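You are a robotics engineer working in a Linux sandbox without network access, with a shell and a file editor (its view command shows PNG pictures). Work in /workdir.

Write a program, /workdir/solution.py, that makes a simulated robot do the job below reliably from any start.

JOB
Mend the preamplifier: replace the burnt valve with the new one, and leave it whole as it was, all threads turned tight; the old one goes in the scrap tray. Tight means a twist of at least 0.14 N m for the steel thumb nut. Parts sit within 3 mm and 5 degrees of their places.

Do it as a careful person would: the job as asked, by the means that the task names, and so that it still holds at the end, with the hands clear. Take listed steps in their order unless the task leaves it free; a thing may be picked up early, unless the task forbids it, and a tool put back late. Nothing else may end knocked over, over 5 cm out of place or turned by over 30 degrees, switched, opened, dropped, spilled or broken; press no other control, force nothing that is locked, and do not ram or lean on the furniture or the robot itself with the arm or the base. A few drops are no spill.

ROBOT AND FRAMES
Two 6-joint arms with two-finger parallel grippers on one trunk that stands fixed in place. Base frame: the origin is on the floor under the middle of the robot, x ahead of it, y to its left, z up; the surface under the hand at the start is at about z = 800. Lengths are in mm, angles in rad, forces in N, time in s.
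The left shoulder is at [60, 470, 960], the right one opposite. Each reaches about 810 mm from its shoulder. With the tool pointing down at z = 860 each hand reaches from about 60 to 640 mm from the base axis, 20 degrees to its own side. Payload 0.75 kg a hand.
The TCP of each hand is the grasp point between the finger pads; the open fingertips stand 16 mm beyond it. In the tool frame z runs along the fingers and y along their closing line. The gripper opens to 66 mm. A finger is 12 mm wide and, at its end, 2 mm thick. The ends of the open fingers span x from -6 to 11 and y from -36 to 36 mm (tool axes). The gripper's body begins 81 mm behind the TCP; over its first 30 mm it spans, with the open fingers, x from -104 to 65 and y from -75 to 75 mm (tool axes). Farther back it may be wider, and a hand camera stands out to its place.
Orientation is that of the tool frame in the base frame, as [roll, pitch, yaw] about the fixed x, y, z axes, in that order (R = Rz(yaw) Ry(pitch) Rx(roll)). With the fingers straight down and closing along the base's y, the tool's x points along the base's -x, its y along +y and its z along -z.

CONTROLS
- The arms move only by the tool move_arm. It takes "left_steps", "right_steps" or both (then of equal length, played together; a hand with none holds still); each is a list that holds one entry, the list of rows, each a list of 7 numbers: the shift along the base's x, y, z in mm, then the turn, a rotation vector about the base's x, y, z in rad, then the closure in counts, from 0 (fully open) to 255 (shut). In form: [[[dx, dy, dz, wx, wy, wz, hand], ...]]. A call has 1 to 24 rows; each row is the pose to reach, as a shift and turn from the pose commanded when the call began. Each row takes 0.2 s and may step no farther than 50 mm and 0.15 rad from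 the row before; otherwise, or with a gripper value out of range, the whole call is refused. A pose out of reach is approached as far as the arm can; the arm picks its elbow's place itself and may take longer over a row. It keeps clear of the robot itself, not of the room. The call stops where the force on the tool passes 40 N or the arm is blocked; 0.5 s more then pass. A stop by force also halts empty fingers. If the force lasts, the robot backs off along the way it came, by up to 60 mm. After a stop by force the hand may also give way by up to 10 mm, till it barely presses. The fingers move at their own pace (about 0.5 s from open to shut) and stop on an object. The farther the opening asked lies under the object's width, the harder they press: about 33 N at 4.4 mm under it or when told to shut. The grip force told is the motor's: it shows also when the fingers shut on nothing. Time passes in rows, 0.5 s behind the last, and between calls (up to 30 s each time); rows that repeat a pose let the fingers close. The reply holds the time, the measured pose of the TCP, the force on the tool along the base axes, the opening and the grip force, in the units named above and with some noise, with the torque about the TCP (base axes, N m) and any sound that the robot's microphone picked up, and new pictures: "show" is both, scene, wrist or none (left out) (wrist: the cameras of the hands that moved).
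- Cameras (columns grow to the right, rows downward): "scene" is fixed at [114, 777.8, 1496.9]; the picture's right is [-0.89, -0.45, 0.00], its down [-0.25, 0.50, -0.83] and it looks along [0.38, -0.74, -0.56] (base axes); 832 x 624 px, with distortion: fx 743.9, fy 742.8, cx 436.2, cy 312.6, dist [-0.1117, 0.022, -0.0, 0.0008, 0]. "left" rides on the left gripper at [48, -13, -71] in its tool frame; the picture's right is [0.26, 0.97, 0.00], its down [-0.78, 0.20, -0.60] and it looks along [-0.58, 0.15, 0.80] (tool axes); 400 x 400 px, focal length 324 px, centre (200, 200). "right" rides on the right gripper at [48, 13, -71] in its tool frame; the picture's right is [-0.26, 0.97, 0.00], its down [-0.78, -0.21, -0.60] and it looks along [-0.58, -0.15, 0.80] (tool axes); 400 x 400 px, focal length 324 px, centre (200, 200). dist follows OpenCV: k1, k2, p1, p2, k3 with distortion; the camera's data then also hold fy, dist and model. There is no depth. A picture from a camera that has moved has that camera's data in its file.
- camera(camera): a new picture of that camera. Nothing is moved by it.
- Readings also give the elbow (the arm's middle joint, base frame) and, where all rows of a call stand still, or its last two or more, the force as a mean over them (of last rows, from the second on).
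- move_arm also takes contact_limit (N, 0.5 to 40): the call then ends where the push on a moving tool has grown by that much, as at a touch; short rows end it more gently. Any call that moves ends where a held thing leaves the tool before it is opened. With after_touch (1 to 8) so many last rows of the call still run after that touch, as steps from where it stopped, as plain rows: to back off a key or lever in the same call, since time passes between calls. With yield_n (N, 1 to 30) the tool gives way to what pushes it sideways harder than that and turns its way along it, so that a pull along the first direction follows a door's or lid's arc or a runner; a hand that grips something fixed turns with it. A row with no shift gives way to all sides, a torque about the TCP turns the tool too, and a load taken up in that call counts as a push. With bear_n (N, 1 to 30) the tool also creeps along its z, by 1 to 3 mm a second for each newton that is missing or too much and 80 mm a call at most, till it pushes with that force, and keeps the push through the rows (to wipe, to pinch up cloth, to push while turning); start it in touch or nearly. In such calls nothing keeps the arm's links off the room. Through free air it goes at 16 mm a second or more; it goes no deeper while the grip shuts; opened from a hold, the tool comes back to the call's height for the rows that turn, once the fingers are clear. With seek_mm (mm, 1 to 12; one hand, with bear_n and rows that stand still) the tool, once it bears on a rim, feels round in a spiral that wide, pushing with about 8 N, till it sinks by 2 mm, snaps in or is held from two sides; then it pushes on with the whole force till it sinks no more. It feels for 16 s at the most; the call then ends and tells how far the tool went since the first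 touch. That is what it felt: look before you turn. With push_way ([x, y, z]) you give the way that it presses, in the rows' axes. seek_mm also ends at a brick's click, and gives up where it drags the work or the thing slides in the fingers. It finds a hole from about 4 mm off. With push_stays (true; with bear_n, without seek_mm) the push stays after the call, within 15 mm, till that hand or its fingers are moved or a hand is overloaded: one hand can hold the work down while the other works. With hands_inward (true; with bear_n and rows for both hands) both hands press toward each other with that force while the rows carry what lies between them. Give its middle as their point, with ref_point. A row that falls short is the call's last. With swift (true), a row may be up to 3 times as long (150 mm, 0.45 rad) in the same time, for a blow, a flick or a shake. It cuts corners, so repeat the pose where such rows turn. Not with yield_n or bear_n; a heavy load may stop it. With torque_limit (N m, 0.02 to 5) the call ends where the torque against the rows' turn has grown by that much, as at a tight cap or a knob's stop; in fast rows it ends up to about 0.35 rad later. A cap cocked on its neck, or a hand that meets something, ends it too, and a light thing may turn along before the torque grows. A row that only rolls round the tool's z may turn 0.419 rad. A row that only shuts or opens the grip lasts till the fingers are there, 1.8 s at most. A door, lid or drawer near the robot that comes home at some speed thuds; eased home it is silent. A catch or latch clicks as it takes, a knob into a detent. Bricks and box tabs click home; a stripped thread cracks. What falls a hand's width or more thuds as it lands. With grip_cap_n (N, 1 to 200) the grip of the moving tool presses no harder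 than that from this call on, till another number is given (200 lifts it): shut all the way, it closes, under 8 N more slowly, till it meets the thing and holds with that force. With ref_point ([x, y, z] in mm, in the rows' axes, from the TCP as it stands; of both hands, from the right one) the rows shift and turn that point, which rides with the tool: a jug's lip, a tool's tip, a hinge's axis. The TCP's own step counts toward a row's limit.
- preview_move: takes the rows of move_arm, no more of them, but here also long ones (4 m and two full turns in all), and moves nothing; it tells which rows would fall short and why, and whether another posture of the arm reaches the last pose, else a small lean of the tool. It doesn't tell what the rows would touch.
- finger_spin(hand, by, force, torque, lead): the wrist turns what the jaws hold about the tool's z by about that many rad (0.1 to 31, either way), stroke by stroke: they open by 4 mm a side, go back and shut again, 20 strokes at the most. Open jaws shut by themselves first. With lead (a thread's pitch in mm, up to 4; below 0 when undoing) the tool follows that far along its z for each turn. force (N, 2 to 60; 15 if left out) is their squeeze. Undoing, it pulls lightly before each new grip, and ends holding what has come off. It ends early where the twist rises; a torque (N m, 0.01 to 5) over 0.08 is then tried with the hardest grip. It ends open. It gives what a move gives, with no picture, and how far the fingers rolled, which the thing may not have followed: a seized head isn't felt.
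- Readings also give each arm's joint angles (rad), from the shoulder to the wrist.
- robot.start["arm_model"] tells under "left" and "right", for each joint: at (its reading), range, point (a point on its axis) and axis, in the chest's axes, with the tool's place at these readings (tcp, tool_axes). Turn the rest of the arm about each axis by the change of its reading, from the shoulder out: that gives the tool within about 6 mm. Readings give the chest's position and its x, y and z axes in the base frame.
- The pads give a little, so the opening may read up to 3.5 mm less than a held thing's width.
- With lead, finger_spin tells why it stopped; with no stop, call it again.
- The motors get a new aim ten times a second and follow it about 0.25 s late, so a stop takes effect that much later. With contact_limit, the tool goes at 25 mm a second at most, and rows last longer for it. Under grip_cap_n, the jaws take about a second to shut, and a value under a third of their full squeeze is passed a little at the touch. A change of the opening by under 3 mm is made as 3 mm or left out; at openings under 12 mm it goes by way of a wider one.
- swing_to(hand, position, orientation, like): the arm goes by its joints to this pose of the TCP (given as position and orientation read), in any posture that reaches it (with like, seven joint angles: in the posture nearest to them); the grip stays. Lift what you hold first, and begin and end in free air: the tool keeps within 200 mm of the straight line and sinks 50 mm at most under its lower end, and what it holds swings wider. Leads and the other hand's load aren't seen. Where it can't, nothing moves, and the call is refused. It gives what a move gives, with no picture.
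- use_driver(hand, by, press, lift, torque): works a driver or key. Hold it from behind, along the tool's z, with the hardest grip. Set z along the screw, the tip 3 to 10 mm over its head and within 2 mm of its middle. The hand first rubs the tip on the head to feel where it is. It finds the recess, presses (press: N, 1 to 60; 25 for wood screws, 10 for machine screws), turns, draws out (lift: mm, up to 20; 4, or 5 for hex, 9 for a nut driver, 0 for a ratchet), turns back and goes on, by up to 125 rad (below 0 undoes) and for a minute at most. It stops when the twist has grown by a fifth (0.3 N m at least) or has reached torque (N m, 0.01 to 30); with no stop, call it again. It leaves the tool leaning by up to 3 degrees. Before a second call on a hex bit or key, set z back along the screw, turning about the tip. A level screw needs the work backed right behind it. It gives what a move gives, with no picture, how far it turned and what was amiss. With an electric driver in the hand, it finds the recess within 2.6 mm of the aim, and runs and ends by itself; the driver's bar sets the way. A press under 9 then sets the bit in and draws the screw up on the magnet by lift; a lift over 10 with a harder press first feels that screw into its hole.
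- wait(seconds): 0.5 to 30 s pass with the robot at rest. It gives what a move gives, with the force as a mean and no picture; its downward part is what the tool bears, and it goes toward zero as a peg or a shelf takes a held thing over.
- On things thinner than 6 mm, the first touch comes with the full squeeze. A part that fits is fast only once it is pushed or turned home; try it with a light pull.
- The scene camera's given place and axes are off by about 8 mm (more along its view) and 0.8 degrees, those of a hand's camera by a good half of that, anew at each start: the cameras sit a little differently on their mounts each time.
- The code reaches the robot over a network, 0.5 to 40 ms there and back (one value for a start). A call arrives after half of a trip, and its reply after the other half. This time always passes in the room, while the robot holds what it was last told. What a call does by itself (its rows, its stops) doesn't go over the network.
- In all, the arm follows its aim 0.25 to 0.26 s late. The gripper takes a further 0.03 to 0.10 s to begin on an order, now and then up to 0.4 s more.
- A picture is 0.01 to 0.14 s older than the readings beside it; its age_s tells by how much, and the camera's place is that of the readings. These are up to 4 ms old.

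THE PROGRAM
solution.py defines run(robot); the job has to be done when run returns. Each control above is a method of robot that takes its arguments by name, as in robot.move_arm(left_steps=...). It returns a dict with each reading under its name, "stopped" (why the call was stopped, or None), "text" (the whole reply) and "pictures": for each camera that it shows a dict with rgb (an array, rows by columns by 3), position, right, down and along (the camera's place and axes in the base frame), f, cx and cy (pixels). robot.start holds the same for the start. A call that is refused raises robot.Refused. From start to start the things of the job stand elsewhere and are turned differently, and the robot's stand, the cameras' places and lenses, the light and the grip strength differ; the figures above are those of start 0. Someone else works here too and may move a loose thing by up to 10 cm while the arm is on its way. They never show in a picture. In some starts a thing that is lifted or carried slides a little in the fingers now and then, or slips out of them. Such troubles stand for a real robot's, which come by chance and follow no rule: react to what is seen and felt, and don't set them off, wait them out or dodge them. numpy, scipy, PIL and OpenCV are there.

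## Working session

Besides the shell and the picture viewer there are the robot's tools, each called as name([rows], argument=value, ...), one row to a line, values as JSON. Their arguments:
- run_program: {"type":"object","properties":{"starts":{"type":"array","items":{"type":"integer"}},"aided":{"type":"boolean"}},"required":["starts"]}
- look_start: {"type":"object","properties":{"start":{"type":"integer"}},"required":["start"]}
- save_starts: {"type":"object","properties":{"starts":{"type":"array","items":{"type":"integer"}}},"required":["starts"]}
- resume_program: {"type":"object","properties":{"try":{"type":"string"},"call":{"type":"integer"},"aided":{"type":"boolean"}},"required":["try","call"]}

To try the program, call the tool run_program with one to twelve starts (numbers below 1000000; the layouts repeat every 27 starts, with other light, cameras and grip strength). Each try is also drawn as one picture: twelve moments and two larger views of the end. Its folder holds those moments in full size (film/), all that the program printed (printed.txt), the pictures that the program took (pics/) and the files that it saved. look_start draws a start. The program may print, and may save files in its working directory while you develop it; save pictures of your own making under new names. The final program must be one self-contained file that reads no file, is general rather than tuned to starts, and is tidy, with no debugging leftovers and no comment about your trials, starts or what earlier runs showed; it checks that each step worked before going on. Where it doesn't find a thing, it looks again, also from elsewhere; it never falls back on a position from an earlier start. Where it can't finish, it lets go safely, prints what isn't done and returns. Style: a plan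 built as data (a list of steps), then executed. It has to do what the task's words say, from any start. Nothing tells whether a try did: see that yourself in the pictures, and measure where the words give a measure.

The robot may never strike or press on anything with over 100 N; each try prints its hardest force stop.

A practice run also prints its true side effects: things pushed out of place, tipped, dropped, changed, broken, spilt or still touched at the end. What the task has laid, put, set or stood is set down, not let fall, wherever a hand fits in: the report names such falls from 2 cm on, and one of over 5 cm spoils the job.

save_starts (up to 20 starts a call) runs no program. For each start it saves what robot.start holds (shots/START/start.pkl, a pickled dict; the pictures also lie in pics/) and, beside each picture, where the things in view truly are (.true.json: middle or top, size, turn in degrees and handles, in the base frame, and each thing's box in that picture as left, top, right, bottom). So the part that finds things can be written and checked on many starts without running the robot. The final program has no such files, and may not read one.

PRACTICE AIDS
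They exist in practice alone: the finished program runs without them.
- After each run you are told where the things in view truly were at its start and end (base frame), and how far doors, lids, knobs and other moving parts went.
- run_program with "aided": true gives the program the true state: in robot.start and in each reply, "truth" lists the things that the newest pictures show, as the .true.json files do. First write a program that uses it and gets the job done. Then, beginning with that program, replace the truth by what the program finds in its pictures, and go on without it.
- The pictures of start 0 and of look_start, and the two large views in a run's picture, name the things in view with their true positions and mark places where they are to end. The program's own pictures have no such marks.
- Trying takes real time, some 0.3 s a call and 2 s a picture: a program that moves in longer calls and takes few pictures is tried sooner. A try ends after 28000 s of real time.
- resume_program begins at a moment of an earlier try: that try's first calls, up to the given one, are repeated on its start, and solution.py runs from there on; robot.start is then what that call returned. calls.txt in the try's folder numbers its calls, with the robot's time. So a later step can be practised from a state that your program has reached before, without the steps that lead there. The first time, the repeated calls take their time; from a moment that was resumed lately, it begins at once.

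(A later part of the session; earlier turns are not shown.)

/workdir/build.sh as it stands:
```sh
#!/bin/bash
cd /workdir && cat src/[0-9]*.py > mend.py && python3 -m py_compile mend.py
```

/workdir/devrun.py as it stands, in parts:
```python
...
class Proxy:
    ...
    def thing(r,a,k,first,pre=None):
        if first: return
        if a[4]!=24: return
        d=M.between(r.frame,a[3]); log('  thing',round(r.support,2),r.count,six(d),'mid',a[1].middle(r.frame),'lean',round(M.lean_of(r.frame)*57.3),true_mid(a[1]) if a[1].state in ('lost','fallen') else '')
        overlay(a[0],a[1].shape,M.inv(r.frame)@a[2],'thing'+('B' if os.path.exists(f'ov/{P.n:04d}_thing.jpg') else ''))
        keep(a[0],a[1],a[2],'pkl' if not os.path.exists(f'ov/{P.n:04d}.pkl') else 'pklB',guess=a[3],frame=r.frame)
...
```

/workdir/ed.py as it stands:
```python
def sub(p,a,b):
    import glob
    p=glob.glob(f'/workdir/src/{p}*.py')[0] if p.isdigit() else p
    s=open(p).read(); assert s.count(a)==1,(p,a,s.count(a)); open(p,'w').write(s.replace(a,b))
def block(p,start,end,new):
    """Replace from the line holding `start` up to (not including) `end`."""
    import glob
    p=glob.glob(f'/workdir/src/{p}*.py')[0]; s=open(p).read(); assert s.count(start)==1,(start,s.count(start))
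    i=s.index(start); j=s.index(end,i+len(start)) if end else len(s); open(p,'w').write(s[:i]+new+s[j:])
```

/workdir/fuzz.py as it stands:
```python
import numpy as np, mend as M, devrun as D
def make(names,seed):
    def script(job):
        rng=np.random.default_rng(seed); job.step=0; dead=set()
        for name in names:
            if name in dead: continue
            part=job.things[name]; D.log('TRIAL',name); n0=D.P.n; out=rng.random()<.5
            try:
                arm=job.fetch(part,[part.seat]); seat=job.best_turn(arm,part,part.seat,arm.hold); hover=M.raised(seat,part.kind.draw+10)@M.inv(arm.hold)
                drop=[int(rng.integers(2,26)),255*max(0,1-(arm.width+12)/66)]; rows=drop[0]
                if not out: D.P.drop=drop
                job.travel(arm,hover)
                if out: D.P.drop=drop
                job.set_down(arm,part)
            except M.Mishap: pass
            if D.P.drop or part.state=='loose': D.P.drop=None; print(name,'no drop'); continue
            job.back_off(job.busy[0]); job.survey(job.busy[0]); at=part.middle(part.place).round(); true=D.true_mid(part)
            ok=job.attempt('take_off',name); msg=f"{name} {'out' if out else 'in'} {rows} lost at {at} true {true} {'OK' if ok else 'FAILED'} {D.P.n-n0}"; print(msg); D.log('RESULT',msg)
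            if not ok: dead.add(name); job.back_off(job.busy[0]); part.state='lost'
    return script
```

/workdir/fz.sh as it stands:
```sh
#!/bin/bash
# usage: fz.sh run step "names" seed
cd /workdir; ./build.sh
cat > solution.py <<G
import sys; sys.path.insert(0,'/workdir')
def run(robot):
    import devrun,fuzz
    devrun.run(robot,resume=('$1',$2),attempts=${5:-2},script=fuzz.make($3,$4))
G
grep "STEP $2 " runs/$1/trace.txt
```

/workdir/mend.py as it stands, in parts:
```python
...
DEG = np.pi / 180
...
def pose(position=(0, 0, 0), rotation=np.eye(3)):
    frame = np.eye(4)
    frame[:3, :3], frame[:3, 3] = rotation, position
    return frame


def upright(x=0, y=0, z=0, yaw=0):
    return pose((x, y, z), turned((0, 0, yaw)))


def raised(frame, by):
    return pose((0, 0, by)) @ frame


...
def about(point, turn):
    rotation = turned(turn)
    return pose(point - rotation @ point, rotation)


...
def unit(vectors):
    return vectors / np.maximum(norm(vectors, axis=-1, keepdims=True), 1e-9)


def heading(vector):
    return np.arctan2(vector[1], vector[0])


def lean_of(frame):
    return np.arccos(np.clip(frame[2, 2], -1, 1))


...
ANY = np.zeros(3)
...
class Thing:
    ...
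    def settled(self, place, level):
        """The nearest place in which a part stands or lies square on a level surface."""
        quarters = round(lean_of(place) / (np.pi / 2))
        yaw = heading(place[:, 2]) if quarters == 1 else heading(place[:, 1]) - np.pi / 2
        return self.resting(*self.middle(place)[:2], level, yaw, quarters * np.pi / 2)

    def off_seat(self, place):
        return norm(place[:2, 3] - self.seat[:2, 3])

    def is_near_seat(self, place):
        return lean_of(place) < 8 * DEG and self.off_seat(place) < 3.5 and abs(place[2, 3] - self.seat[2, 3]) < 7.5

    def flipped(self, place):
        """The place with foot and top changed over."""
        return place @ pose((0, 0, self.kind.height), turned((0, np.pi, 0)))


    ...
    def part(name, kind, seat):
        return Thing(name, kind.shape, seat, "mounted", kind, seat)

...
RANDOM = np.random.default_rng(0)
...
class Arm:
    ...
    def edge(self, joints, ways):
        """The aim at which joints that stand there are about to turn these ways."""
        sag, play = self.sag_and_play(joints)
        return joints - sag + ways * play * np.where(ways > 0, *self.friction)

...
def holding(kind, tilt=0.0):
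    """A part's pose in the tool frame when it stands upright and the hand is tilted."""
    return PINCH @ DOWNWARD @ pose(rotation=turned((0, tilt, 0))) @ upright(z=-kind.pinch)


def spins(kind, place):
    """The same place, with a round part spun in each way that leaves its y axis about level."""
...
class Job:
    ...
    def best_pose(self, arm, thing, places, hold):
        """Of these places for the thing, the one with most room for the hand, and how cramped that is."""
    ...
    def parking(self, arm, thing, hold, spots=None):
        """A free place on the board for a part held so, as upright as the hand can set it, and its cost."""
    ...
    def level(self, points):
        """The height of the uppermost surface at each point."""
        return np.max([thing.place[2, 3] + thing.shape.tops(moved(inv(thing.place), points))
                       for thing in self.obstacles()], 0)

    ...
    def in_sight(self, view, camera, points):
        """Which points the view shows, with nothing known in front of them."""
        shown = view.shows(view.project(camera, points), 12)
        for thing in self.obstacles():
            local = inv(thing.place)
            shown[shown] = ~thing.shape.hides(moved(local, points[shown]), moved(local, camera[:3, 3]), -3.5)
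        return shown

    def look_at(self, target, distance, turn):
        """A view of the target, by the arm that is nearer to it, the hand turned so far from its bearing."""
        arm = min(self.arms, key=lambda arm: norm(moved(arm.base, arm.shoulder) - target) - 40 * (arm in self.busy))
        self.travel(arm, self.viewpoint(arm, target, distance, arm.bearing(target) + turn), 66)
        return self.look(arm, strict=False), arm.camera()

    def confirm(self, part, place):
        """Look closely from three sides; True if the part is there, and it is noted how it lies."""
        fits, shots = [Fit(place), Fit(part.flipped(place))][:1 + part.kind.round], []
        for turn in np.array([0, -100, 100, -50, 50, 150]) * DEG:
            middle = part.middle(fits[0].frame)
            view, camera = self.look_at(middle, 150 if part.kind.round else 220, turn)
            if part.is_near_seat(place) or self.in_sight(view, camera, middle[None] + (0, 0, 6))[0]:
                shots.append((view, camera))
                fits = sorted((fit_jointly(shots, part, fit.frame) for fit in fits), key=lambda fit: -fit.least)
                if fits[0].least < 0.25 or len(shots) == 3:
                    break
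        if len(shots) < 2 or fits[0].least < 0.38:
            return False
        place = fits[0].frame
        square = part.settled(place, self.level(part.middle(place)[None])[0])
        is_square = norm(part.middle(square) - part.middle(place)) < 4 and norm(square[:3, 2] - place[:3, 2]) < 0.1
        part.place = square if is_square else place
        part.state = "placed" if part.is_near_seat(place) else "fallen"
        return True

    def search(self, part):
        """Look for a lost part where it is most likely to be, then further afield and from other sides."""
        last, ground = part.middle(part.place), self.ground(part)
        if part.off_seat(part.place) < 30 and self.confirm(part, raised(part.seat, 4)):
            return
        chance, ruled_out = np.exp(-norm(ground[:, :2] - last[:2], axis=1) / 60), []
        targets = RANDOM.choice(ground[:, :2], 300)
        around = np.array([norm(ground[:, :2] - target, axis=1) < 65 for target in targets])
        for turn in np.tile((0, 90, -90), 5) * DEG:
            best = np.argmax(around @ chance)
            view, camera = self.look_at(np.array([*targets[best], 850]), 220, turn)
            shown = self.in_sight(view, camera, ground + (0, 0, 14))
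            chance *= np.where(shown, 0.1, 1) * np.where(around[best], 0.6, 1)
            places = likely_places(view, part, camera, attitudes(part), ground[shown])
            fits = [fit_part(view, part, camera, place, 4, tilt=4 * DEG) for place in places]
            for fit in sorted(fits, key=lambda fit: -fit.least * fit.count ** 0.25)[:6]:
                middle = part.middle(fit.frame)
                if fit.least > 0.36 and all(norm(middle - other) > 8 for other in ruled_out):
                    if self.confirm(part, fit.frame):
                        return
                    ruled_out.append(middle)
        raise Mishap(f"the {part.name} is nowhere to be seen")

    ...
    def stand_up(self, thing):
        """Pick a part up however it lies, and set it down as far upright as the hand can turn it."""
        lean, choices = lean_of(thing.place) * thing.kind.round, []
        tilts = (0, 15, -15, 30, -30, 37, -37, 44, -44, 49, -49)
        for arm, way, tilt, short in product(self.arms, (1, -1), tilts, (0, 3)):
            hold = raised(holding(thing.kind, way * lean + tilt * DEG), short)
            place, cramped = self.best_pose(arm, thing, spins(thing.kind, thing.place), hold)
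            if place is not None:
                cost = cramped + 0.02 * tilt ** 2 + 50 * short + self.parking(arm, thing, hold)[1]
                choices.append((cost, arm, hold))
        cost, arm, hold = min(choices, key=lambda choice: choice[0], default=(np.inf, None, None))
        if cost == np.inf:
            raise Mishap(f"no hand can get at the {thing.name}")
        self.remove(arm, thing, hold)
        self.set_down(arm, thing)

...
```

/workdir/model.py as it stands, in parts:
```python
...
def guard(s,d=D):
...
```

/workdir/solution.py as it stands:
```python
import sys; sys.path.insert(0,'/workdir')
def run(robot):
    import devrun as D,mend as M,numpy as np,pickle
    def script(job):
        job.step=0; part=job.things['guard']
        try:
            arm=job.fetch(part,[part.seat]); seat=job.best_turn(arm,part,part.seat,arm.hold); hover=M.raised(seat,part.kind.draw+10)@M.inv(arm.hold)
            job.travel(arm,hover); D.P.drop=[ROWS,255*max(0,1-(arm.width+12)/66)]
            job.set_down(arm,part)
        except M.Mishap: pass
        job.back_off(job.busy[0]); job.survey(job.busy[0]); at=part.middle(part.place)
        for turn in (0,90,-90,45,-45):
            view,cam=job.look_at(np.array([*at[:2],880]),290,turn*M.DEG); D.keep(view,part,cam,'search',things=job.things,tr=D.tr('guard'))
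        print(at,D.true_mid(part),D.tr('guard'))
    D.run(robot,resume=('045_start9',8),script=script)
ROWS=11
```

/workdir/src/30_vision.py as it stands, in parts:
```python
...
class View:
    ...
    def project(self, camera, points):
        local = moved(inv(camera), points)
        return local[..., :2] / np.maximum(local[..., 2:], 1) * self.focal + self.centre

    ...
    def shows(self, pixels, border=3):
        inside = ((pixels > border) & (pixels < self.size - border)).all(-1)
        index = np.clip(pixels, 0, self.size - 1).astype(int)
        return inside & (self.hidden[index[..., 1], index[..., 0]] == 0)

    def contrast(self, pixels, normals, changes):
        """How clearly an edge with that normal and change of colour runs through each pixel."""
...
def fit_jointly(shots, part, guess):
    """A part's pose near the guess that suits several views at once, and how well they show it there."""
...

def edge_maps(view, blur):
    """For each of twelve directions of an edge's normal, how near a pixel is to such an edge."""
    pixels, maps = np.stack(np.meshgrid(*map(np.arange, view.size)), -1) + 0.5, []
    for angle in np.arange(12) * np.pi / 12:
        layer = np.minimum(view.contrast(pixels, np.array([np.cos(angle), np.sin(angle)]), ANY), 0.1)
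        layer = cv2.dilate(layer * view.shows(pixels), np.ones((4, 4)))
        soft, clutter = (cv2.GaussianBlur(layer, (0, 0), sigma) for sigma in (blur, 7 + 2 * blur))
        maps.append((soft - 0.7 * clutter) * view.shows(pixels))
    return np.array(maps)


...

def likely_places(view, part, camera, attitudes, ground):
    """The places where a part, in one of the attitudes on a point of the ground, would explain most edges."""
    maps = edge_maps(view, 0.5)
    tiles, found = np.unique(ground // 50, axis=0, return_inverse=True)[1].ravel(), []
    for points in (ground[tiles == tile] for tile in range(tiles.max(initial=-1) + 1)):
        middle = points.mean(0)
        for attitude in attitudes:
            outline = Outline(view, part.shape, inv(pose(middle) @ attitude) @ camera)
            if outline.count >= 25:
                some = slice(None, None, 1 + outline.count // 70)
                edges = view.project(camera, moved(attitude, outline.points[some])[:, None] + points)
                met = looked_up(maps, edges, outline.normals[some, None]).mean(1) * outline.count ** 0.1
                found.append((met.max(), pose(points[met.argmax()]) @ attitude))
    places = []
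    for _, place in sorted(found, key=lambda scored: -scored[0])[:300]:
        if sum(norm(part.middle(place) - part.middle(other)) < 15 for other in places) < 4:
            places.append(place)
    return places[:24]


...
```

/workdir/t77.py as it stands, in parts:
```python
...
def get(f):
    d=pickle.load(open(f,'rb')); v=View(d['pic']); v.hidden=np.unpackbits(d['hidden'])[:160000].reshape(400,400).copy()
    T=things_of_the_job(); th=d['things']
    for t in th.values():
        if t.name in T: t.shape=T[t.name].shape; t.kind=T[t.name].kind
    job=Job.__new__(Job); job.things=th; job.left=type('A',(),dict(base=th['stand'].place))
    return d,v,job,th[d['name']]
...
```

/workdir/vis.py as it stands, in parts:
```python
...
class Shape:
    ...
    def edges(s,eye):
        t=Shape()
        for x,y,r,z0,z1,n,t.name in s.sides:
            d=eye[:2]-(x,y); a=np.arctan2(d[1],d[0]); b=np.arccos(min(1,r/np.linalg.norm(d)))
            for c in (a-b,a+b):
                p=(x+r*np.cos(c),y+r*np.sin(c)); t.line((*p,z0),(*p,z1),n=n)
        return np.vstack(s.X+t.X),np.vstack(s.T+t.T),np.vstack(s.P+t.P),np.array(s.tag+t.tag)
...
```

```bash
cd /workdir; cat > e.py <<'F'
from ed import *
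block('30','def edge_maps(','def likely_places(','''def edge_maps(view):
    """For each of twelve directions of an edge's normal, where the picture has such an edge."""
    pixels = np.stack(np.meshgrid(*map(np.arange, view.size)), -1) + 0.5
    maps = [np.minimum(view.contrast(pixels, np.array([np.cos(angle), np.sin(angle)]), ANY), 0.1)
            * view.shows(pixels) for angle in np.arange(12) * np.pi / 12]
    return np.array([cv2.dilate(layer, np.ones((3, 3))) for layer in maps])


def blurred(maps, sigma):
    return np.array([cv2.GaussianBlur(layer, (0, 0), sigma) for layer in maps])


def looked_up(maps, pixels, normals):
    columns, rows = np.moveaxis(np.clip(pixels, 0, np.array(maps.shape[:0:-1]) - 1).astype(int), -1, 0)
    return maps[np.rint(np.arctan2(normals[..., 1], normals[..., 0]) * 12 / np.pi).astype(int) % 12, rows, columns]


def tumbled_places(shots, part):
    """The places, tilted any way, where the guard's top face would explain most edges in all the views."""
    top = part.shape.edges[part.shape.edges[:, 2] > part.kind.height - 1][::4] - np.eye(9)[2] * part.kind.height
    extent = np.array([100, 130, 75, 0.6, 0.9, 0.9])    # of x, y, z, yaw, pitch and roll
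    middle = np.array([*part.place[:2, 3], 890, heading(part.seat[:, 0]), 0, 0])
    broods = middle + extent * RANDOM.triangular(-1, (0, 0, 0.7, 0, 0, 0), 1, (30000, 1, 6))
    maps = [edge_maps(view) for view, _ in shots]
    for keep, blur in zip(np.geomspace(600, 10, 14).astype(int), np.geomspace(BLUR, 0.7, 14)):
        cloud, score = np.vstack(broods), 0
        rotations = Rotation.from_euler("ZYX", cloud[:, 3:]).as_matrix()
        points, ways = (top[:, k:k + 3] @ rotations.transpose(0, 2, 1) for k in (0, 3))
        for (view, camera), layers in zip(shots, maps):
            pixels, ahead = (view.project(camera, cloud[:, None, :3] + at) for at in (points, points + ways))
            facing = np.clip((unit(camera[:3, 3] - cloud[:, :3]) * rotations[..., 2]).sum(1), 0, 0.6)
            layers = blurred(layers - AGN * layers.mean(0), blur) - CLUT * blurred(layers- AGN * layers.mean(0), 7+2*blur)
            score += facing * looked_up(layers, pixels, (ahead - pixels)[..., ::-1] * (1, -1)).mean(1)
        score = score.reshape(len(broods), -1)
        parents = broods[np.arange(len(broods)), score.argmax(1)][np.argsort(-score.max(1))[:keep]]
        steps = RANDOM.normal(size=(keep, 8000 // keep, 6)) * RANDOM.random((keep, 8000 // keep, 1))
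        steps[:, 0] = 0
        broods = parents[:, None] + steps * (2.5 * blur, 8 + 4 * blur, 2.5 * blur, *np.array([0.02, 0.04, 0.06]) * blur)
    return [pose(at[:3], Rotation.from_euler("ZYX", at[3:]).as_matrix()) @ upright(z=-part.kind.height) for at in parents]


''')
sub('30','    maps = edge_maps(view, 0.5)\n','    maps = edge_maps(view)\n    maps = blurred(maps, 0.6) - 0.7 * blurred(maps, 7)     # edges in clutter count for less\n')
F
python3 e.py; ./build.sh; cat > t79.py <<'F'
from t77 import *
for M.BLUR,M.AGN,M.CLUT in eval(sys.argv[1]):
  print('cfg',M.BLUR,M.AGN,M.CLUT)
  for r in ('049','050','051','052'):
    D=[get(f) for f in sorted(glob.glob(f'runs/{r}_start9/ov/*.search'))]; p=D[0][3]; true=np.array(D[0][0]['true'][0][0]); out=''
    for idx in ((0,1,2),(0,3,4)):
        shots=[(D[i][1],D[i][0]['cam']) for i in idx]; t=time.time(); P=tumbled_places(shots,p); t=time.time()-t
        e=[norm(p.middle(q)-true) for q in P]; f=fit_jointly(shots,p,P[0])
        out+=f' | {t:.0f}s e0 {e[0]:.0f} min {min(e):.0f} least {f.least:.2f} err {norm(p.middle(f.frame)-true):.1f} lean {lean_of(f.frame)/DEG:.0f}'
    print(r,D[0][0]['true'][0][1],out)
F
(python3 t79.py "[(5,1,0),(5,0,.7)]" > o1.txt &  python3 t79.py "[(3,1,0),(5,1,.5)]" > o2.txt; wait); cat o1.txt o2.txt
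```

```text
cfg 5 1 0
049 13  | 9s e0 2 min 1 least 0.74 err 1.7 lean 12 | 9s e0 1 min 1 least 0.75 err 1.1 lean 12
050 38  | 9s e0 2 min 1 least 0.80 err 2.1 lean 37 | 9s e0 6 min 2 least 0.77 err 2.3 lean 37
051 10  | 9s e0 2 min 1 least 0.75 err 1.3 lean 10 | 9s e0 1 min 1 least 0.68 err 0.8 lean 10
052 34  | 9s e0 2 min 1 least 0.78 err 1.1 lean 34 | 9s e0 1 min 1 least 0.83 err 0.8 lean 35
cfg 5 0 0.7
049 13  | 9s e0 1 min 1 least 0.75 err 1.7 lean 12 | 9s e0 1 min 1 least 0.75 err 1.1 lean 12
050 38  | 9s e0 2 min 2 least 0.80 err 2.1 lean 37 | 9s e0 28 min 14 least 0.51 err 11.2 lean 36
051 10  | 9s e0 3 min 1 least 0.75 err 1.3 lean 10 | 9s e0 1 min 1 least 0.68 err 0.8 lean 10
052 34  | 9s e0 2 min 0 least 0.78 err 1.1 lean 34 | 10s e0 2 min 1 least 0.83 err 0.8 lean 35
cfg 3 1 0
049 13  | 8s e0 1 min 1 least 0.75 err 1.7 lean 12 | 8s e0 1 min 1 least 0.75 err 1.1 lean 12
050 38  | 8s e0 2 min 1 least 0.80 err 2.1 lean 37 | 8s e0 8 min 3 least 0.77 err 2.3 lean 37
051 10  | 8s e0 1 min 1 least 0.74 err 1.3 lean 10 | 8s e0 2 min 1 least 0.68 err 0.8 lean 10
052 34  | 8s e0 1 min 1 least 0.78 err 1.1 lean 34 | 8s e0 1 min 1 least 0.83 err 0.8 lean 35
cfg 5 1 0.5
049 13  | 9s e0 2 min 2 least 0.75 err 1.7 lean 12 | 9s e0 1 min 1 least 0.75 err 1.1 lean 12
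050 38  | 9s e0 3 min 1 least 0.80 err 2.1 lean 37 | 9s e0 2 min 2 least 0.78 err 2.2 lean 37
051 10  | 9s e0 2 min 1 least 0.74 err 1.3 lean 10 | 9s e0 1 min 1 least 0.68 err 0.8 lean 10
052 34  | 9s e0 2 min 1 least 0.78 err 1.1 lean 34 | 10s e0 0 min 0 least 0.83 err 0.8 lean 35
```

```bash
cd /workdir; cat > e.py <<'F'
from ed import *
sub('30','np.geomspace(BLUR, 0.7, 14)','np.geomspace(4, 0.7, 14)')
sub('30','''            layers = blurred(layers - AGN * layers.mean(0), blur) - CLUT * blurred(layers- AGN * layers.mean(0), 7+2*blur)
            score += facing * looked_up(layers, pixels, (ahead - pixels)[..., ::-1] * (1, -1)).mean(1)
''','''            layers = blurred(layers - layers.mean(0), blur)
            score += facing * looked_up(layers, pixels, (ahead - pixels)[..., ::-1] * (1, -1)).mean(1)
''')
sub('30','def tumbled_places(shots, part):','def tumbled_places(shots, part, around):')
sub('30','''    middle = np.array([*part.place[:2, 3], 890, heading(part.seat[:, 0]), 0, 0])
    broods = middle + extent * RANDOM.triangular(-1, (0, 0, 0.7, 0, 0, 0), 1, (30000, 1, 6))
''','''    middle = np.array([*around, 890, heading(part.seat[:, 0]), 0, 0])
    broods = middle + extent * RANDOM.triangular(-1, (0, 0, 0.7, 0, 0, 0), 1, (40000, 1, 6))
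    broods[::4, 0, [2, 4, 5]] = BOARD + part.kind.height, 0, 0
''')
block('50','    def confirm(self, part, place):','    def search(self, part):','''    def found(self, part, place):
        """Note where a part lies; if that is about square on a surface, it is exactly so."""
        square = part.settled(place, self.level(part.middle(place)[None])[0])
        is_square = norm(part.middle(square) - part.middle(place)) < 4 and norm(square[:3, 2] - place[:3, 2]) < 0.1
        part.place = square if is_square else place
        part.state = "placed" if part.is_near_seat(place) else "fallen"

    def confirm(self, part, place):
        """Look closely from three sides; True if the part is there, either way up."""
        fits, shots = [Fit(place), Fit(part.flipped(place))][:1 + part.kind.round], []
        for turn in np.array([0, -100, 100, -50, 50, 150]) * DEG:
            middle = part.middle(fits[0].frame)
            view, camera = self.look_at(middle, 150 if part.kind.round else 250, turn)
            if part.is_near_seat(place) or self.in_sight(view, camera, middle[None] + (0, 0, 6))[0]:
                shots.append((view, camera))
                fits = sorted((fit_jointly(shots, part, fit.frame) for fit in fits), key=lambda fit: -fit.least)
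                if fits[0].least < 0.25 or len(shots) == 3:
                    break
        if len(shots) > 1 and fits[0].least > (0.38 if part.kind.round else 0.55):
            self.found(part, fits[0].frame)
        return part.state != "lost"

    def find_tumbled(self, guard):
        """Look from three sides for the guard, which may hang on a stud or lean on something."""
        around = guard.place[:2, 3] + RANDOM.normal(size=2) * 10 * self.tries
        shots = [self.look_at(np.array([*around, 880]), 290, turn * DEG) for turn in (0, 70, -70)]
        fits = [fit_jointly(shots, guard, place) for place in tumbled_places(shots, guard, around)[:4]]
        fit = max(fits, key=lambda fit: fit.least)
        return fit.least > 0.4 and self.confirm(guard, fit.frame)

''')
sub('50','''        if part.off_seat(part.place) < 30 and self.confirm(part, raised(part.seat, 4)):
            return
''','''        if not part.kind.round and self.find_tumbled(part):
            return
        if part.kind.round and part.off_seat(part.place) < 50 and self.confirm(part, raised(part.seat, 4)):
            return
''')
sub('50','np.array([*targets[best], 850]), 220, turn)','np.array([*targets[best], 850]), 220 if part.kind.round else 310, turn)')
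block('50','        for arm, way, tilt, short in product','            if place is not None:','''        askew = [pose(), pose((0, 0, 3))]     # the best grip, and some that need less room or reach
        askew += [] if thing.kind.round else [about(PINCH[:3, 3], (roll * DEG, 0, 0)) for roll in (-20, 20)]
        for arm, way, tilt, (rank, change) in product(self.arms, (1, -1), tilts, enumerate(askew)):
            hold = change @ holding(thing.kind, way * lean + tilt * DEG)
            place, cramped = self.best_pose(arm, thing, spins(thing.kind, thing.place), hold)
''')
sub('50','''cost = cramped + 0.02 * tilt ** 2 + 50 * short + self.parking(arm, thing, hold)[1]''','''parked = self.parking(arm, thing, holding(thing.kind, way * lean + tilt * DEG))[1]
                cost = cramped + 0.02 * tilt ** 2 + 100 * rank + parked''')
F
python3 e.py; ./fz.sh 045_start9 8 "['guard']*7" 5; sed -i 's/drop=\[int(rng.integers(2,26))/drop=[int(rng.integers(*rows_from[out]))/; s/def make(names,seed):/def make(names,seed,rows_from=((2,26),(2,20))):/' fuzz.py; sed -i 's/,5))$/,5,((12,24),(6,14))))/' solution.py; cat solution.py
```

```text
 357   530 STEP 8 put_on guard
import sys; sys.path.insert(0,'/workdir')
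def run(robot):
    import devrun,fuzz
    devrun.run(robot,resume=('045_start9',8),attempts=2,script=fuzz.make(['guard']*7,5,((12,24),(6,14))))
```

resume_program(try="045_start9", call=357, aided=true)

```text
start 9: the program ran to its end; ended at 721 s after 94 calls; force stops 0; side effects: none; picture: runs/053_start9/film.png
truly, at the start (base frame, mm): valve guard middle [390.0, 215.0, 933.0], turned -90.0 degrees; tall valve middle [390.0, 265.0, 898.0], turned -90.0 degrees; tall valve middle [390.0, 165.0, 898.0], turned -90.0 degrees; new valve middle [310.0, 5.0, 846.0], turned 90.0 degrees; screening can middle [390.0, 215.0, 891.0], turned -90.0 degrees; steel thumb nut middle [390.0, 305.0, 949.0], turned -90.0 degrees; burnt valve middle [390.0, 215.0, 889.0], turned -90.0 degrees; map sheet middle [350.0, -480.0, 800.0], its own corners [[455.0, -331.0, 800.0], [245.0, -331.0, 800.0], [245.0, -628.0, 800.0], [455.0, -628.0, 800.0]], 100% lying open; preamplifier chassis middle [414.0, 215.0, 884.0], turned -90.0 degrees; repair board middle [380.0, 245.0, 813.0], turned -90.0 degrees; magnifying glass middle [585.0, -565.0, 809.0], turned 177.0 degrees
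truly, at the end (base frame, mm): valve guard middle [392.0, 300.0, 933.0], turned -91.0 degrees; tall valve middle [390.0, 266.0, 898.0], turned -91.0 degrees; tall valve middle [388.0, 166.0, 898.0], turned -91.0 degrees; screening can middle [389.0, 216.0, 891.0], turned -93.0 degrees; steel thumb nut middle [331.0, 401.0, 822.0], turned 36.0 degrees; steel thumb nut middle [332.0, 534.0, 822.0], turned -76.0 degrees; burnt valve middle [299.0, -87.0, 829.0], turned -36.0 degrees; scrap tray top [297.0, -91.0, 819.0], turned -76.0 degrees; preamplifier chassis middle [414.0, 215.0, 884.0], turned -91.0 degrees; repair board middle [380.0, 245.0, 813.0], turned -90.0 degrees; map sheet middle [350.0, -480.0, 800.0], its own corners [[455.0, -331.0, 800.0], [245.0, -331.0, 800.0], [245.0, -628.0, 800.0], [455.0, -628.0, 800.0]], 100% lying open; preamplifier leaflet middle [644.0, 380.0, 933.0], turned -93.0 degrees; scrap tray middle [297.0, -91.0, 828.0], turned -76.0 degrees; magnifying glass middle [585.0, -565.0, 809.0], turned 177.0 degrees; box tag middle [600.0, -435.0, 800.0], turned -95.0 degrees
guard in 12 lost at [  4. 236. 992.] true [([3.0, 248.0, 823.0], 0)] OK 53
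likely_places
    found.append((met.max(), pose(points[met.argmax()]) @ attitude))
                                  ~~~~~~^^^^^^^^^^^^^^
IndexError: index 48 is out of bounds for axis 0 with size 12

calls 451 time 720.8 real 152
```

```bash
cd /workdir; ls; wc -l src/*; cat src/10_geometry.py src/20_shapes.py
```

```text
__pycache__
arm.py
ba.py
build.sh
cal.py
dev.py
dev_solution.py
devrun.py
dims.py
e.py
e1.py
e2.py
e3.py
e4.py
ed.py
fin.py
fing.py
fits.pkl
fits2.pkl
fuzz.py
fz.sh
hand_cams.pkl
id.pkl
kin.py
mend.py
model.py
mont.py
o1.txt
o2.txt
pics
plot.py
res.sh
runs
sag.pkl
shots
sim1.py
sim2.py
sk.py
solution.py
src
src_043
src_before_search
start0
summ.py
t1.py
t10.py
t11.py
t2.py
t20.py
t21.py
t22.py
t23.py
t24.py
t25.py
t26.py
t27.py
t28.py
t29.py
t3.py
t30.py
t31.py
t32.py
t4.py
t40.py
t40h.py
t41.py
t42.py
t43.py
t44.py
t45.py
t46.py
t5.py
t50.py
t51.py
t52.py
t53.py
t54.py
t55.py
t56.py
t57.py
t58.py
t59.py
t6.py
t60.py
t61.py
t62.py
t7.py
t70.py
t71.py
t72.py
t73.py
t74.py
t75.py
t76.py
t77.py
t78.py
t79.py
t8.py
t9.py
v
valveviews.pkl
vis.py
zoom.py
  101 src/10_geometry.py
  306 src/20_shapes.py
  339 src/30_vision.py
  377 src/40_arm.py
  735 src/50_job.py
 1858 total
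"""Mend the preamplifier: change its burnt valve and put every part back.

Places are given in the amplifier's frame: the origin is on the floor under the
middle socket, x runs from the front panel to the back, y to the left, z up (mm).
Each arm learns where it is in that frame from the edges that its camera sees.
"""
from dataclasses import dataclass, replace
from itertools import product

import cv2
import numpy as np
from numpy.linalg import inv, norm, solve
from scipy.linalg import block_diag, eigvalsh
from scipy.ndimage import gaussian_filter1d, maximum_filter1d
from scipy.spatial.transform import Rotation

PLAN = [
    ("find_work", "amplifier"),
    ("take_off", "left nut"),
    ("take_off", "right nut"),
    ("take_off", "guard"),
    ("take_off", "can"),
    ("scrap", "burnt valve"),
    ("put_on", "new valve"),
    ("put_on", "can"),
    ("put_on", "guard"),
    ("put_on", "left nut"),
    ("put_on", "right nut"),
    ("inspect", "amplifier"),
]
ATTEMPTS = 6
DEG = np.pi / 180
YAWS = np.arange(-180, 180, 15) * DEG


class Mishap(Exception):
    """A step did not work out; it is begun anew from what can be seen."""


# ---------------------------------------------------------------- poses

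def turned(vector):
    return Rotation.from_rotvec(vector).as_matrix()


def pose(position=(0, 0, 0), rotation=np.eye(3)):
    frame = np.eye(4)
    frame[:3, :3], frame[:3, 3] = rotation, position
    return frame


def upright(x=0, y=0, z=0, yaw=0):
    return pose((x, y, z), turned((0, 0, yaw)))


def raised(frame, by):
    return pose((0, 0, by)) @ frame


def nudged(frame, step):
    """The frame shifted by step[:3] and turned on the spot by step[3:]."""
    return pose(frame[:3, 3] + step[:3], turned(step[3:]) @ frame[:3, :3])


def between(to, start):
    """The step that nudges `start` onto `to`."""
    turn = Rotation.from_matrix(to[:3, :3] @ start[:3, :3].T).as_rotvec()
    return np.r_[to[:3, 3] - start[:3, 3], turn]


def about(point, turn):
    rotation = turned(turn)
    return pose(point - rotation @ point, rotation)


def moved(frame, points):
    return np.asarray(points) @ frame[:3, :3].T + frame[:3, 3]


def unit(vectors):
    return vectors / np.maximum(norm(vectors, axis=-1, keepdims=True), 1e-9)


def heading(vector):
    return np.arctan2(vector[1], vector[0])


def lean_of(frame):
    return np.arccos(np.clip(frame[2, 2], -1, 1))


def slopes(function, size, step=1e-5):
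    """The Jacobian of a function at zero."""
    origin = function(np.zeros(size))
    return np.stack([(function(step * way) - origin) / step for way in np.eye(size)], -1)


def spread(*sigmas):
    return np.diag(np.concatenate([np.atleast_1d(sigma) for sigma in sigmas]) ** 2.0)


# ---------------------------------------------------------------- shapes

TABLE, BOARD = 800.0, 815.0
ANY = np.zeros(3)
BLUER = np.array([-1, 0, 1]) / np.sqrt(2)
LIGHTER = np.ones(3) / np.sqrt(3)


class Shape:
    """Edges to look for, and upright boxes and cylinders that hide or obstruct."""

    def __init__(self):
        self.edges = np.zeros((0, 9))       # point, direction, change of colour across it
        self.boxes = np.zeros((0, 6))       # low corner, high corner
        self.cylinders = np.zeros((0, 6))   # x, y, radius, bottom, top, points on each flank
        self.domes = np.zeros((0, 5))       # x, y, z of the base, radius, height

    def add(self, points, ways, change):
        rows = np.hstack(np.broadcast_arrays(points, ways, change))
        self.edges = np.vstack([self.edges, rows])

    def line(self, start, end, count, change=ANY):
        start, end = np.array(start, float), np.array(end, float)
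        parts = (np.arange(count)[:, None] + 0.5) / count
        self.add(start + parts * (end - start), unit(end - start), change)

    def ring(self, x, y, z, radius, count=40, change=ANY):
        angles = np.arange(count) * 2 * np.pi / count
        out = np.c_[np.cos(angles), np.sin(angles), 0 * angles]
        self.add((x, y, z) + radius * out, np.cross((0, 0, 1), out), change)

    def box(self, xs, ys, zs):
        self.boxes = np.vstack([self.boxes, np.sort([xs, ys, zs]).T.ravel()])

    def cylinder(self, x, y, radius, bottom, top, flank=0):
        self.cylinders = np.vstack([self.cylinders, (x, y, radius, bottom, top, flank)])

    def dome(self, x, y, z, radius, height):
        self.domes = np.vstack([self.domes, (x, y, z, radius, height)])

    def include(self, other, frame):
        """Add another shape that stands square to this one."""
        self.add(moved(frame, other.edges[:, :3]), other.edges[:, 3:6] @ frame[:3, :3].T, other.edges[:, 6:])
        for box in other.boxes:
            self.box(*moved(frame, box.reshape(2, 3)).T)
        for x, y, radius, bottom, top, flank in other.cylinders:
            x, y, z = moved(frame, (x, y, 0))
            self.cylinder(x, y, radius, bottom + z, top + z, flank)
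        for dome in other.domes:
            self.dome(*moved(frame, dome[:3]), *dome[3:])
        return self

    def edges_from(self, eye):
        """The edges, with the outlines of cylinders and domes as seen from the eye."""
        seen = Shape()
        for x, y, radius, bottom, top, count in self.cylinders[self.cylinders[:, 5] > 0]:
            way = eye[:2] - (x, y)
            half = np.arccos(min(1, radius / max(norm(way), 1e-6)))
            for angle in (heading(way) - half, heading(way) + half):
                spot = (x + radius * np.cos(angle), y + radius * np.sin(angle))
                seen.line((*spot, bottom), (*spot, top), int(count))
        angles = (np.arange(20)[:, None] + 0.5) * np.pi / 20
        for *centre, radius, height in self.domes:
            scale = np.array([radius, radius, height])
            way = (eye - centre) / scale
            sight, depth = unit(way), 1 / max(norm(way), 1.01)
            aside = unit(np.cross((1e-6, 0, 1), sight))
            halves = ((np.cross(aside, (0, 0, 1)), 0), (np.cross(sight, aside), depth))   # near base, far limb
            for out, inset in halves:
                arc = inset * sight + np.sqrt(1 - inset ** 2) * (np.cos(angles) * aside + np.sin(angles) * out)
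                seen.add(centre + scale * arc, unit(scale * (np.cos(angles) * out - np.sin(angles) * aside)), ANY)
        return np.vstack([self.edges, seen.edges])

    def hides(self, points, eye, slack=0.25):
        """Which points have a solid between them and the eye."""
        start, ray = points[:, None], (eye - points)[:, None] + 1e-9
        near = (self.boxes[:, :3] + slack - start) / ray
        far = (self.boxes[:, 3:] - slack - start) / ray
        enter, leave = np.minimum(near, far).max(-1), np.maximum(near, far).min(-1)
        hidden = (np.maximum(enter, 0) < np.minimum(leave, 1)).any(1)
        offset = start[..., :2] - self.cylinders[:, :2]
        a, b = (ray[..., :2] ** 2).sum(-1), (offset * ray[..., :2]).sum(-1)
        c = (offset ** 2).sum(-1) - (self.cylinders[:, 2] - slack) ** 2
        root = np.sqrt(np.maximum(b * b - a * c, 0))
        near = (self.cylinders[:, 3] + slack - start[..., 2]) / ray[..., 2]
        far = (self.cylinders[:, 4] - slack - start[..., 2]) / ray[..., 2]
        enter = np.maximum((-b - root) / a, np.minimum(near, far))
        leave = np.minimum((-b + root) / a, np.maximum(near, far))
        return hidden | (np.maximum(enter, 0) < np.minimum(leave, 1)).any(1)

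    def gaps(self, points):
        """How near each point is to each solid, or to the space under it."""
        flat, z = points[:, None, :2], points[:, None, 2]
        beside = np.maximum(self.boxes[:, :2] - flat, flat - self.boxes[:, 3:5])
        aside = np.hstack([norm(np.maximum(beside, 0), axis=-1),
                           norm(flat - self.cylinders[:, :2], axis=-1) - self.cylinders[:, 2]])
        above = z - np.r_[self.boxes[:, 5], self.cylinders[:, 4]]
        return np.hypot(np.maximum(aside, 0), np.maximum(above, 0))

    def tops(self, points):
        """The height of the highest box under each point."""
        flat = points[:, None, :2]
        over = ((flat > self.boxes[:, :2] - 4) & (flat < self.boxes[:, 3:5] + 4)).all(-1)
        return np.where(over, self.boxes[:, 5], -TABLE).max(1, initial=-TABLE)


def chassis_shape():
    shape, plate, cheek = Shape(), 859.4, 860.5
    shape.box((-44, 105), (-110, 110), (BOARD, plate))
    shape.line((-44, 110, plate), (-44, -110, plate), 90, BLUER)
    shape.line((105, -110, plate), (105, 110, plate), 70, BLUER)
    shape.box((61, 102), (-42, 42), (plate, 909))                       # transformer
    shape.cylinder(0, 0, 11.65, plate, 866.7)                           # socket
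    shape.ring(0, 0, 866.7, 11.65)
    shape.ring(0, 0, 866.7, 6.45, 30)
    for side in (-1, 1):
        inner, outer = 110 * side, 119.8 * side
        shape.box((-46, 106.5), (inner, outer), (BOARD, cheek))         # wooden cheek
        shape.line((-44, inner, cheek), (105, inner, cheek), 60, -side * BLUER)
        shape.line((-46, outer, cheek), (106.5, outer, cheek), 60)
        shape.line((-46, outer, BOARD), (106.5, outer, BOARD), 30)
        for x, y in ((-46, inner), (-46, outer), (106.5, outer)):
            shape.line((x, y, BOARD + 3), (x, y, cheek - 2), 14)
        shape.box((-57, -44), (66 * side, 86 * side), (829, 849))       # knob
        shape.cylinder(80.5, 78 * side, 13.3, plate, 901.8)             # capacitor
        shape.ring(80.5, 78 * side, 901.8, 13.3, 32)
        shape.cylinder(0, 90 * side, 4.6, plate, 940, 20)               # post and its stud
        shape.cylinder(0, 90 * side, 2.5, 940, 953)
        for radius, top in ((10.7, 922), (8, 929), (4, 933)):           # tall valve
            shape.cylinder(0, 50 * side, radius, plate, top)
    return shape


def guard_shape():
    shape, top = Shape(), 16.8
    for side in (-1, 1):
        shape.box((75 * side, 105 * side), (-25.9, 25.9), (top - 1.5, top))
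        shape.box((-75, 75), (23 * side, 26 * side), (0.5, top))
        shape.line((105 * side, -25.9, top), (105 * side, 25.9, top), 20)
        shape.line((75 * side, -23, top), (75 * side, 23, top), 16)
        shape.line((-105, 25.9 * side, top), (105, 25.9 * side, top), 64)
        shape.line((-75, 26 * side, 0.5), (75, 26 * side, 0.5), 50)
    for x in 13.2 * np.arange(-5, 6):
        shape.box((x - 3, x + 3), (-23, 23), (15.5, 17))
        for side in (-3, 3):
            shape.line((x + side, -23, 17), (x + side, 23, 17), 5)
    return shape


def nut_shape():
    shape = Shape()
    shape.cylinder(0, 0, 10.8, 4, 14, 5)
    shape.ring(0, 0, 14, 10.8)
    shape.ring(0, 0, 4, 10.9)
    shape.cylinder(0, 0, 7, 0, 4, 2)                # boss
    shape.ring(0, 0, 0, 7, 24)
    for z in (0, 14):
        shape.ring(0, 0, z, 2.65, 14)
    return shape


def can_shape():
    shape = Shape()
    shape.cylinder(0, 0, 14.2, 0, 60, 16)
    shape.ring(0, 0, 60, 14.2)
    shape.ring(0, 0, 60, 5.9, 20)
    shape.ring(0, 0, 0, 14.2)
    shape.ring(0, 0, 0, 12.8, 20)
    return shape


def valve_shape(clear):
    shape = Shape()
    for angle in np.arange(10) * np.pi / 5:         # pins
        shape.line(*(moved(upright(yaw=angle), (5.9, 0, z)) for z in (1, 7)), 3)
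    shape.cylinder(0, 0, 10, 8.4, 9.2)              # foot of the glass
    shape.ring(0, 0, 8.9, 10.25, 24)
    shape.dome(0, 0, 43.2, 10.1, 6.2)
    shape.cylinder(0, 0, 1.4, 48, 53, 3)            # pip
    shape.ring(0, 0, 53, 1, 8)
    if clear:
        shape.cylinder(0, 0, 10.1, 39.6, 43.2, 3)   # silvered cap
        shape.cylinder(0, 0, 5, 15, 40)             # electrodes between two mica discs
        shape.cylinder(0, 0, 8, 15, 15.5)
        shape.ring(0, 0, 15.35, 9.06, 40)
        shape.ring(0, 0, 36.4, 8.72, 36)
    else:
        shape.cylinder(0, 0, 10.15, 8.9, 43.2, 14)
    return shape


def holder_shape():
    shape = Shape()
    shape.cylinder(0, 0, 19.9, 0, 12)
    shape.ring(0, 0, 12, 19.9, 60)
    shape.ring(0, 0, 0, 19.9, 60)
    return shape


def tray_shape():
    shape = Shape()
    for side in (-1, 1):
        shape.box((52 * side, 55 * side), (-42.5, 42.5), (0, 26))
        shape.box((-55, 55), (39.5 * side, 42.5 * side), (0, 26))
    return shape


def stand_shape():
    shape = Shape()
    shape.box((-400, 215), (-900, 900), (0, 840))       # with the berth that the robot gives it
    return shape


def bench_shape():
    shape = Shape()
    shape.box((-155, 135), (-310, 370), (TABLE, BOARD))
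    shape.box((-160, 500), (-900, 900), (0, TABLE))
    for rise in range(0, 265, 38):                  # the leaflet leans back on its stand
        shape.box((138 + 0.73 * rise, 380), (-90, 390), (TABLE, TABLE + rise + 38))
    return shape


@dataclass
class Kind:
    """What the hand has to know of a part; heights count from its foot."""
    shape: Shape
    fixing: str     # "thread", "plug" or "rest"
    height: float
    pinch: float    # height at which the pads take it
    width: float    # the gripper's reading when it holds the part
    opening: float  # the gripper's opening on the way to and from it
    draw: float     # how far it has to move straight up to get clear of its seat
    mouth: float    # height over its seat at which the close fit begins
    sink: float     # how far it sinks into that under a light push, at the least
    porch: tuple    # x and greatest y of the place by way of which it leaves and enters the amplifier
    rim: float = 0      # how far aside of its seat it can be set down on the rim
    crown: float = 0    # height of the top on which fingertips can press
    round: bool = True


NUT = Kind(nut_shape(), "thread", 14, 12, 20.2, 31, 11, 11, 3, (0, 150), rim=5)
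GUARD = Kind(guard_shape(), "rest", 17, 12, 51.2, 66, 13, 12.7, 5, (5, 250), round=False)
CAN = Kind(can_shape(), "plug", 60, 46, 27.1, 44, 55, 7.2, 3, (-75, 0), crown=60)
OLD_VALVE = Kind(valve_shape(clear=False), "plug", 53, 34, 19.1, 34, 8, 7.4, 1.3, (-70, 0))
NEW_VALVE = Kind(valve_shape(clear=True), "plug", 53, 24, 19.1, 30, 8, 7.4, 1.3, (-70, 0), rim=5, crown=51)


@dataclass
class Thing:
    name: str
    shape: Shape
    place: np.ndarray
    state: str = "loose"        # or "mounted", "placed" (not yet fast), "held", "lost", "fallen", "scrapped"
    kind: Kind = None
    seat: np.ndarray = None     # where a part belongs

    def points(self, place=np.eye(4)):
        """Points all over a part, if it were at that place."""
        rims = [(x + radius * np.cos(angle), y + radius * np.sin(angle), z)
                for x, y, radius, *ends, _ in self.shape.cylinders for z in ends for angle in YAWS[::2]]
        return moved(place, np.vstack([self.shape.edges[::3, :3], *rims, (0, 0, 0)]))

    def middle(self, place):
        return moved(place, (0, 0, self.kind.height / 2))

    def resting(self, x, y, level, yaw=0, lean=0):
        """A part's place with its middle over that point of a level surface."""
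        place = upright(x, y, 0, yaw) @ pose(rotation=turned((0, lean, 0))) @ upright(z=-self.kind.height / 2)
        return raised(place, level - self.points(place)[:, 2].min())

    def settled(self, place, level):
        """The nearest place in which a part stands or lies square on a level surface."""
        quarters = round(lean_of(place) / (np.pi / 2))
        yaw = heading(place[:, 2]) if quarters == 1 else heading(place[:, 1]) - np.pi / 2
        return self.resting(*self.middle(place)[:2], level, yaw, quarters * np.pi / 2)

    def off_seat(self, place):
        return norm(place[:2, 3] - self.seat[:2, 3])

    def is_near_seat(self, place):
        return lean_of(place) < 8 * DEG and self.off_seat(place) < 3.5 and abs(place[2, 3] - self.seat[2, 3]) < 7.5

    def flipped(self, place):
        """The place with foot and top changed over."""
        return place @ pose((0, 0, self.kind.height), turned((0, np.pi, 0)))


def things_of_the_job():
    def part(name, kind, seat):
        return Thing(name, kind.shape, seat, "mounted", kind, seat)

    socket = upright(0, 0, 862)
    things = [
        Thing("amplifier", chassis_shape(), upright(), "mounted"),
        part("left nut", NUT, upright(0, 90, 942)),
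        part("right nut", NUT, upright(0, -90, 942)),
        part("guard", GUARD, upright(0, 0, 925, -np.pi / 2)),
        part("can", CAN, upright(0, 0, 861)),
        part("burnt valve", OLD_VALVE, socket),
        Thing("new valve", NEW_VALVE.shape, upright(-80, -210, BOARD + 5), "loose", NEW_VALVE, socket),
        Thing("holder", holder_shape(), upright(-80, -210, BOARD)),
        Thing("bench", bench_shape(), upright()),
    ]
    return {thing.name: thing for thing in things}
```

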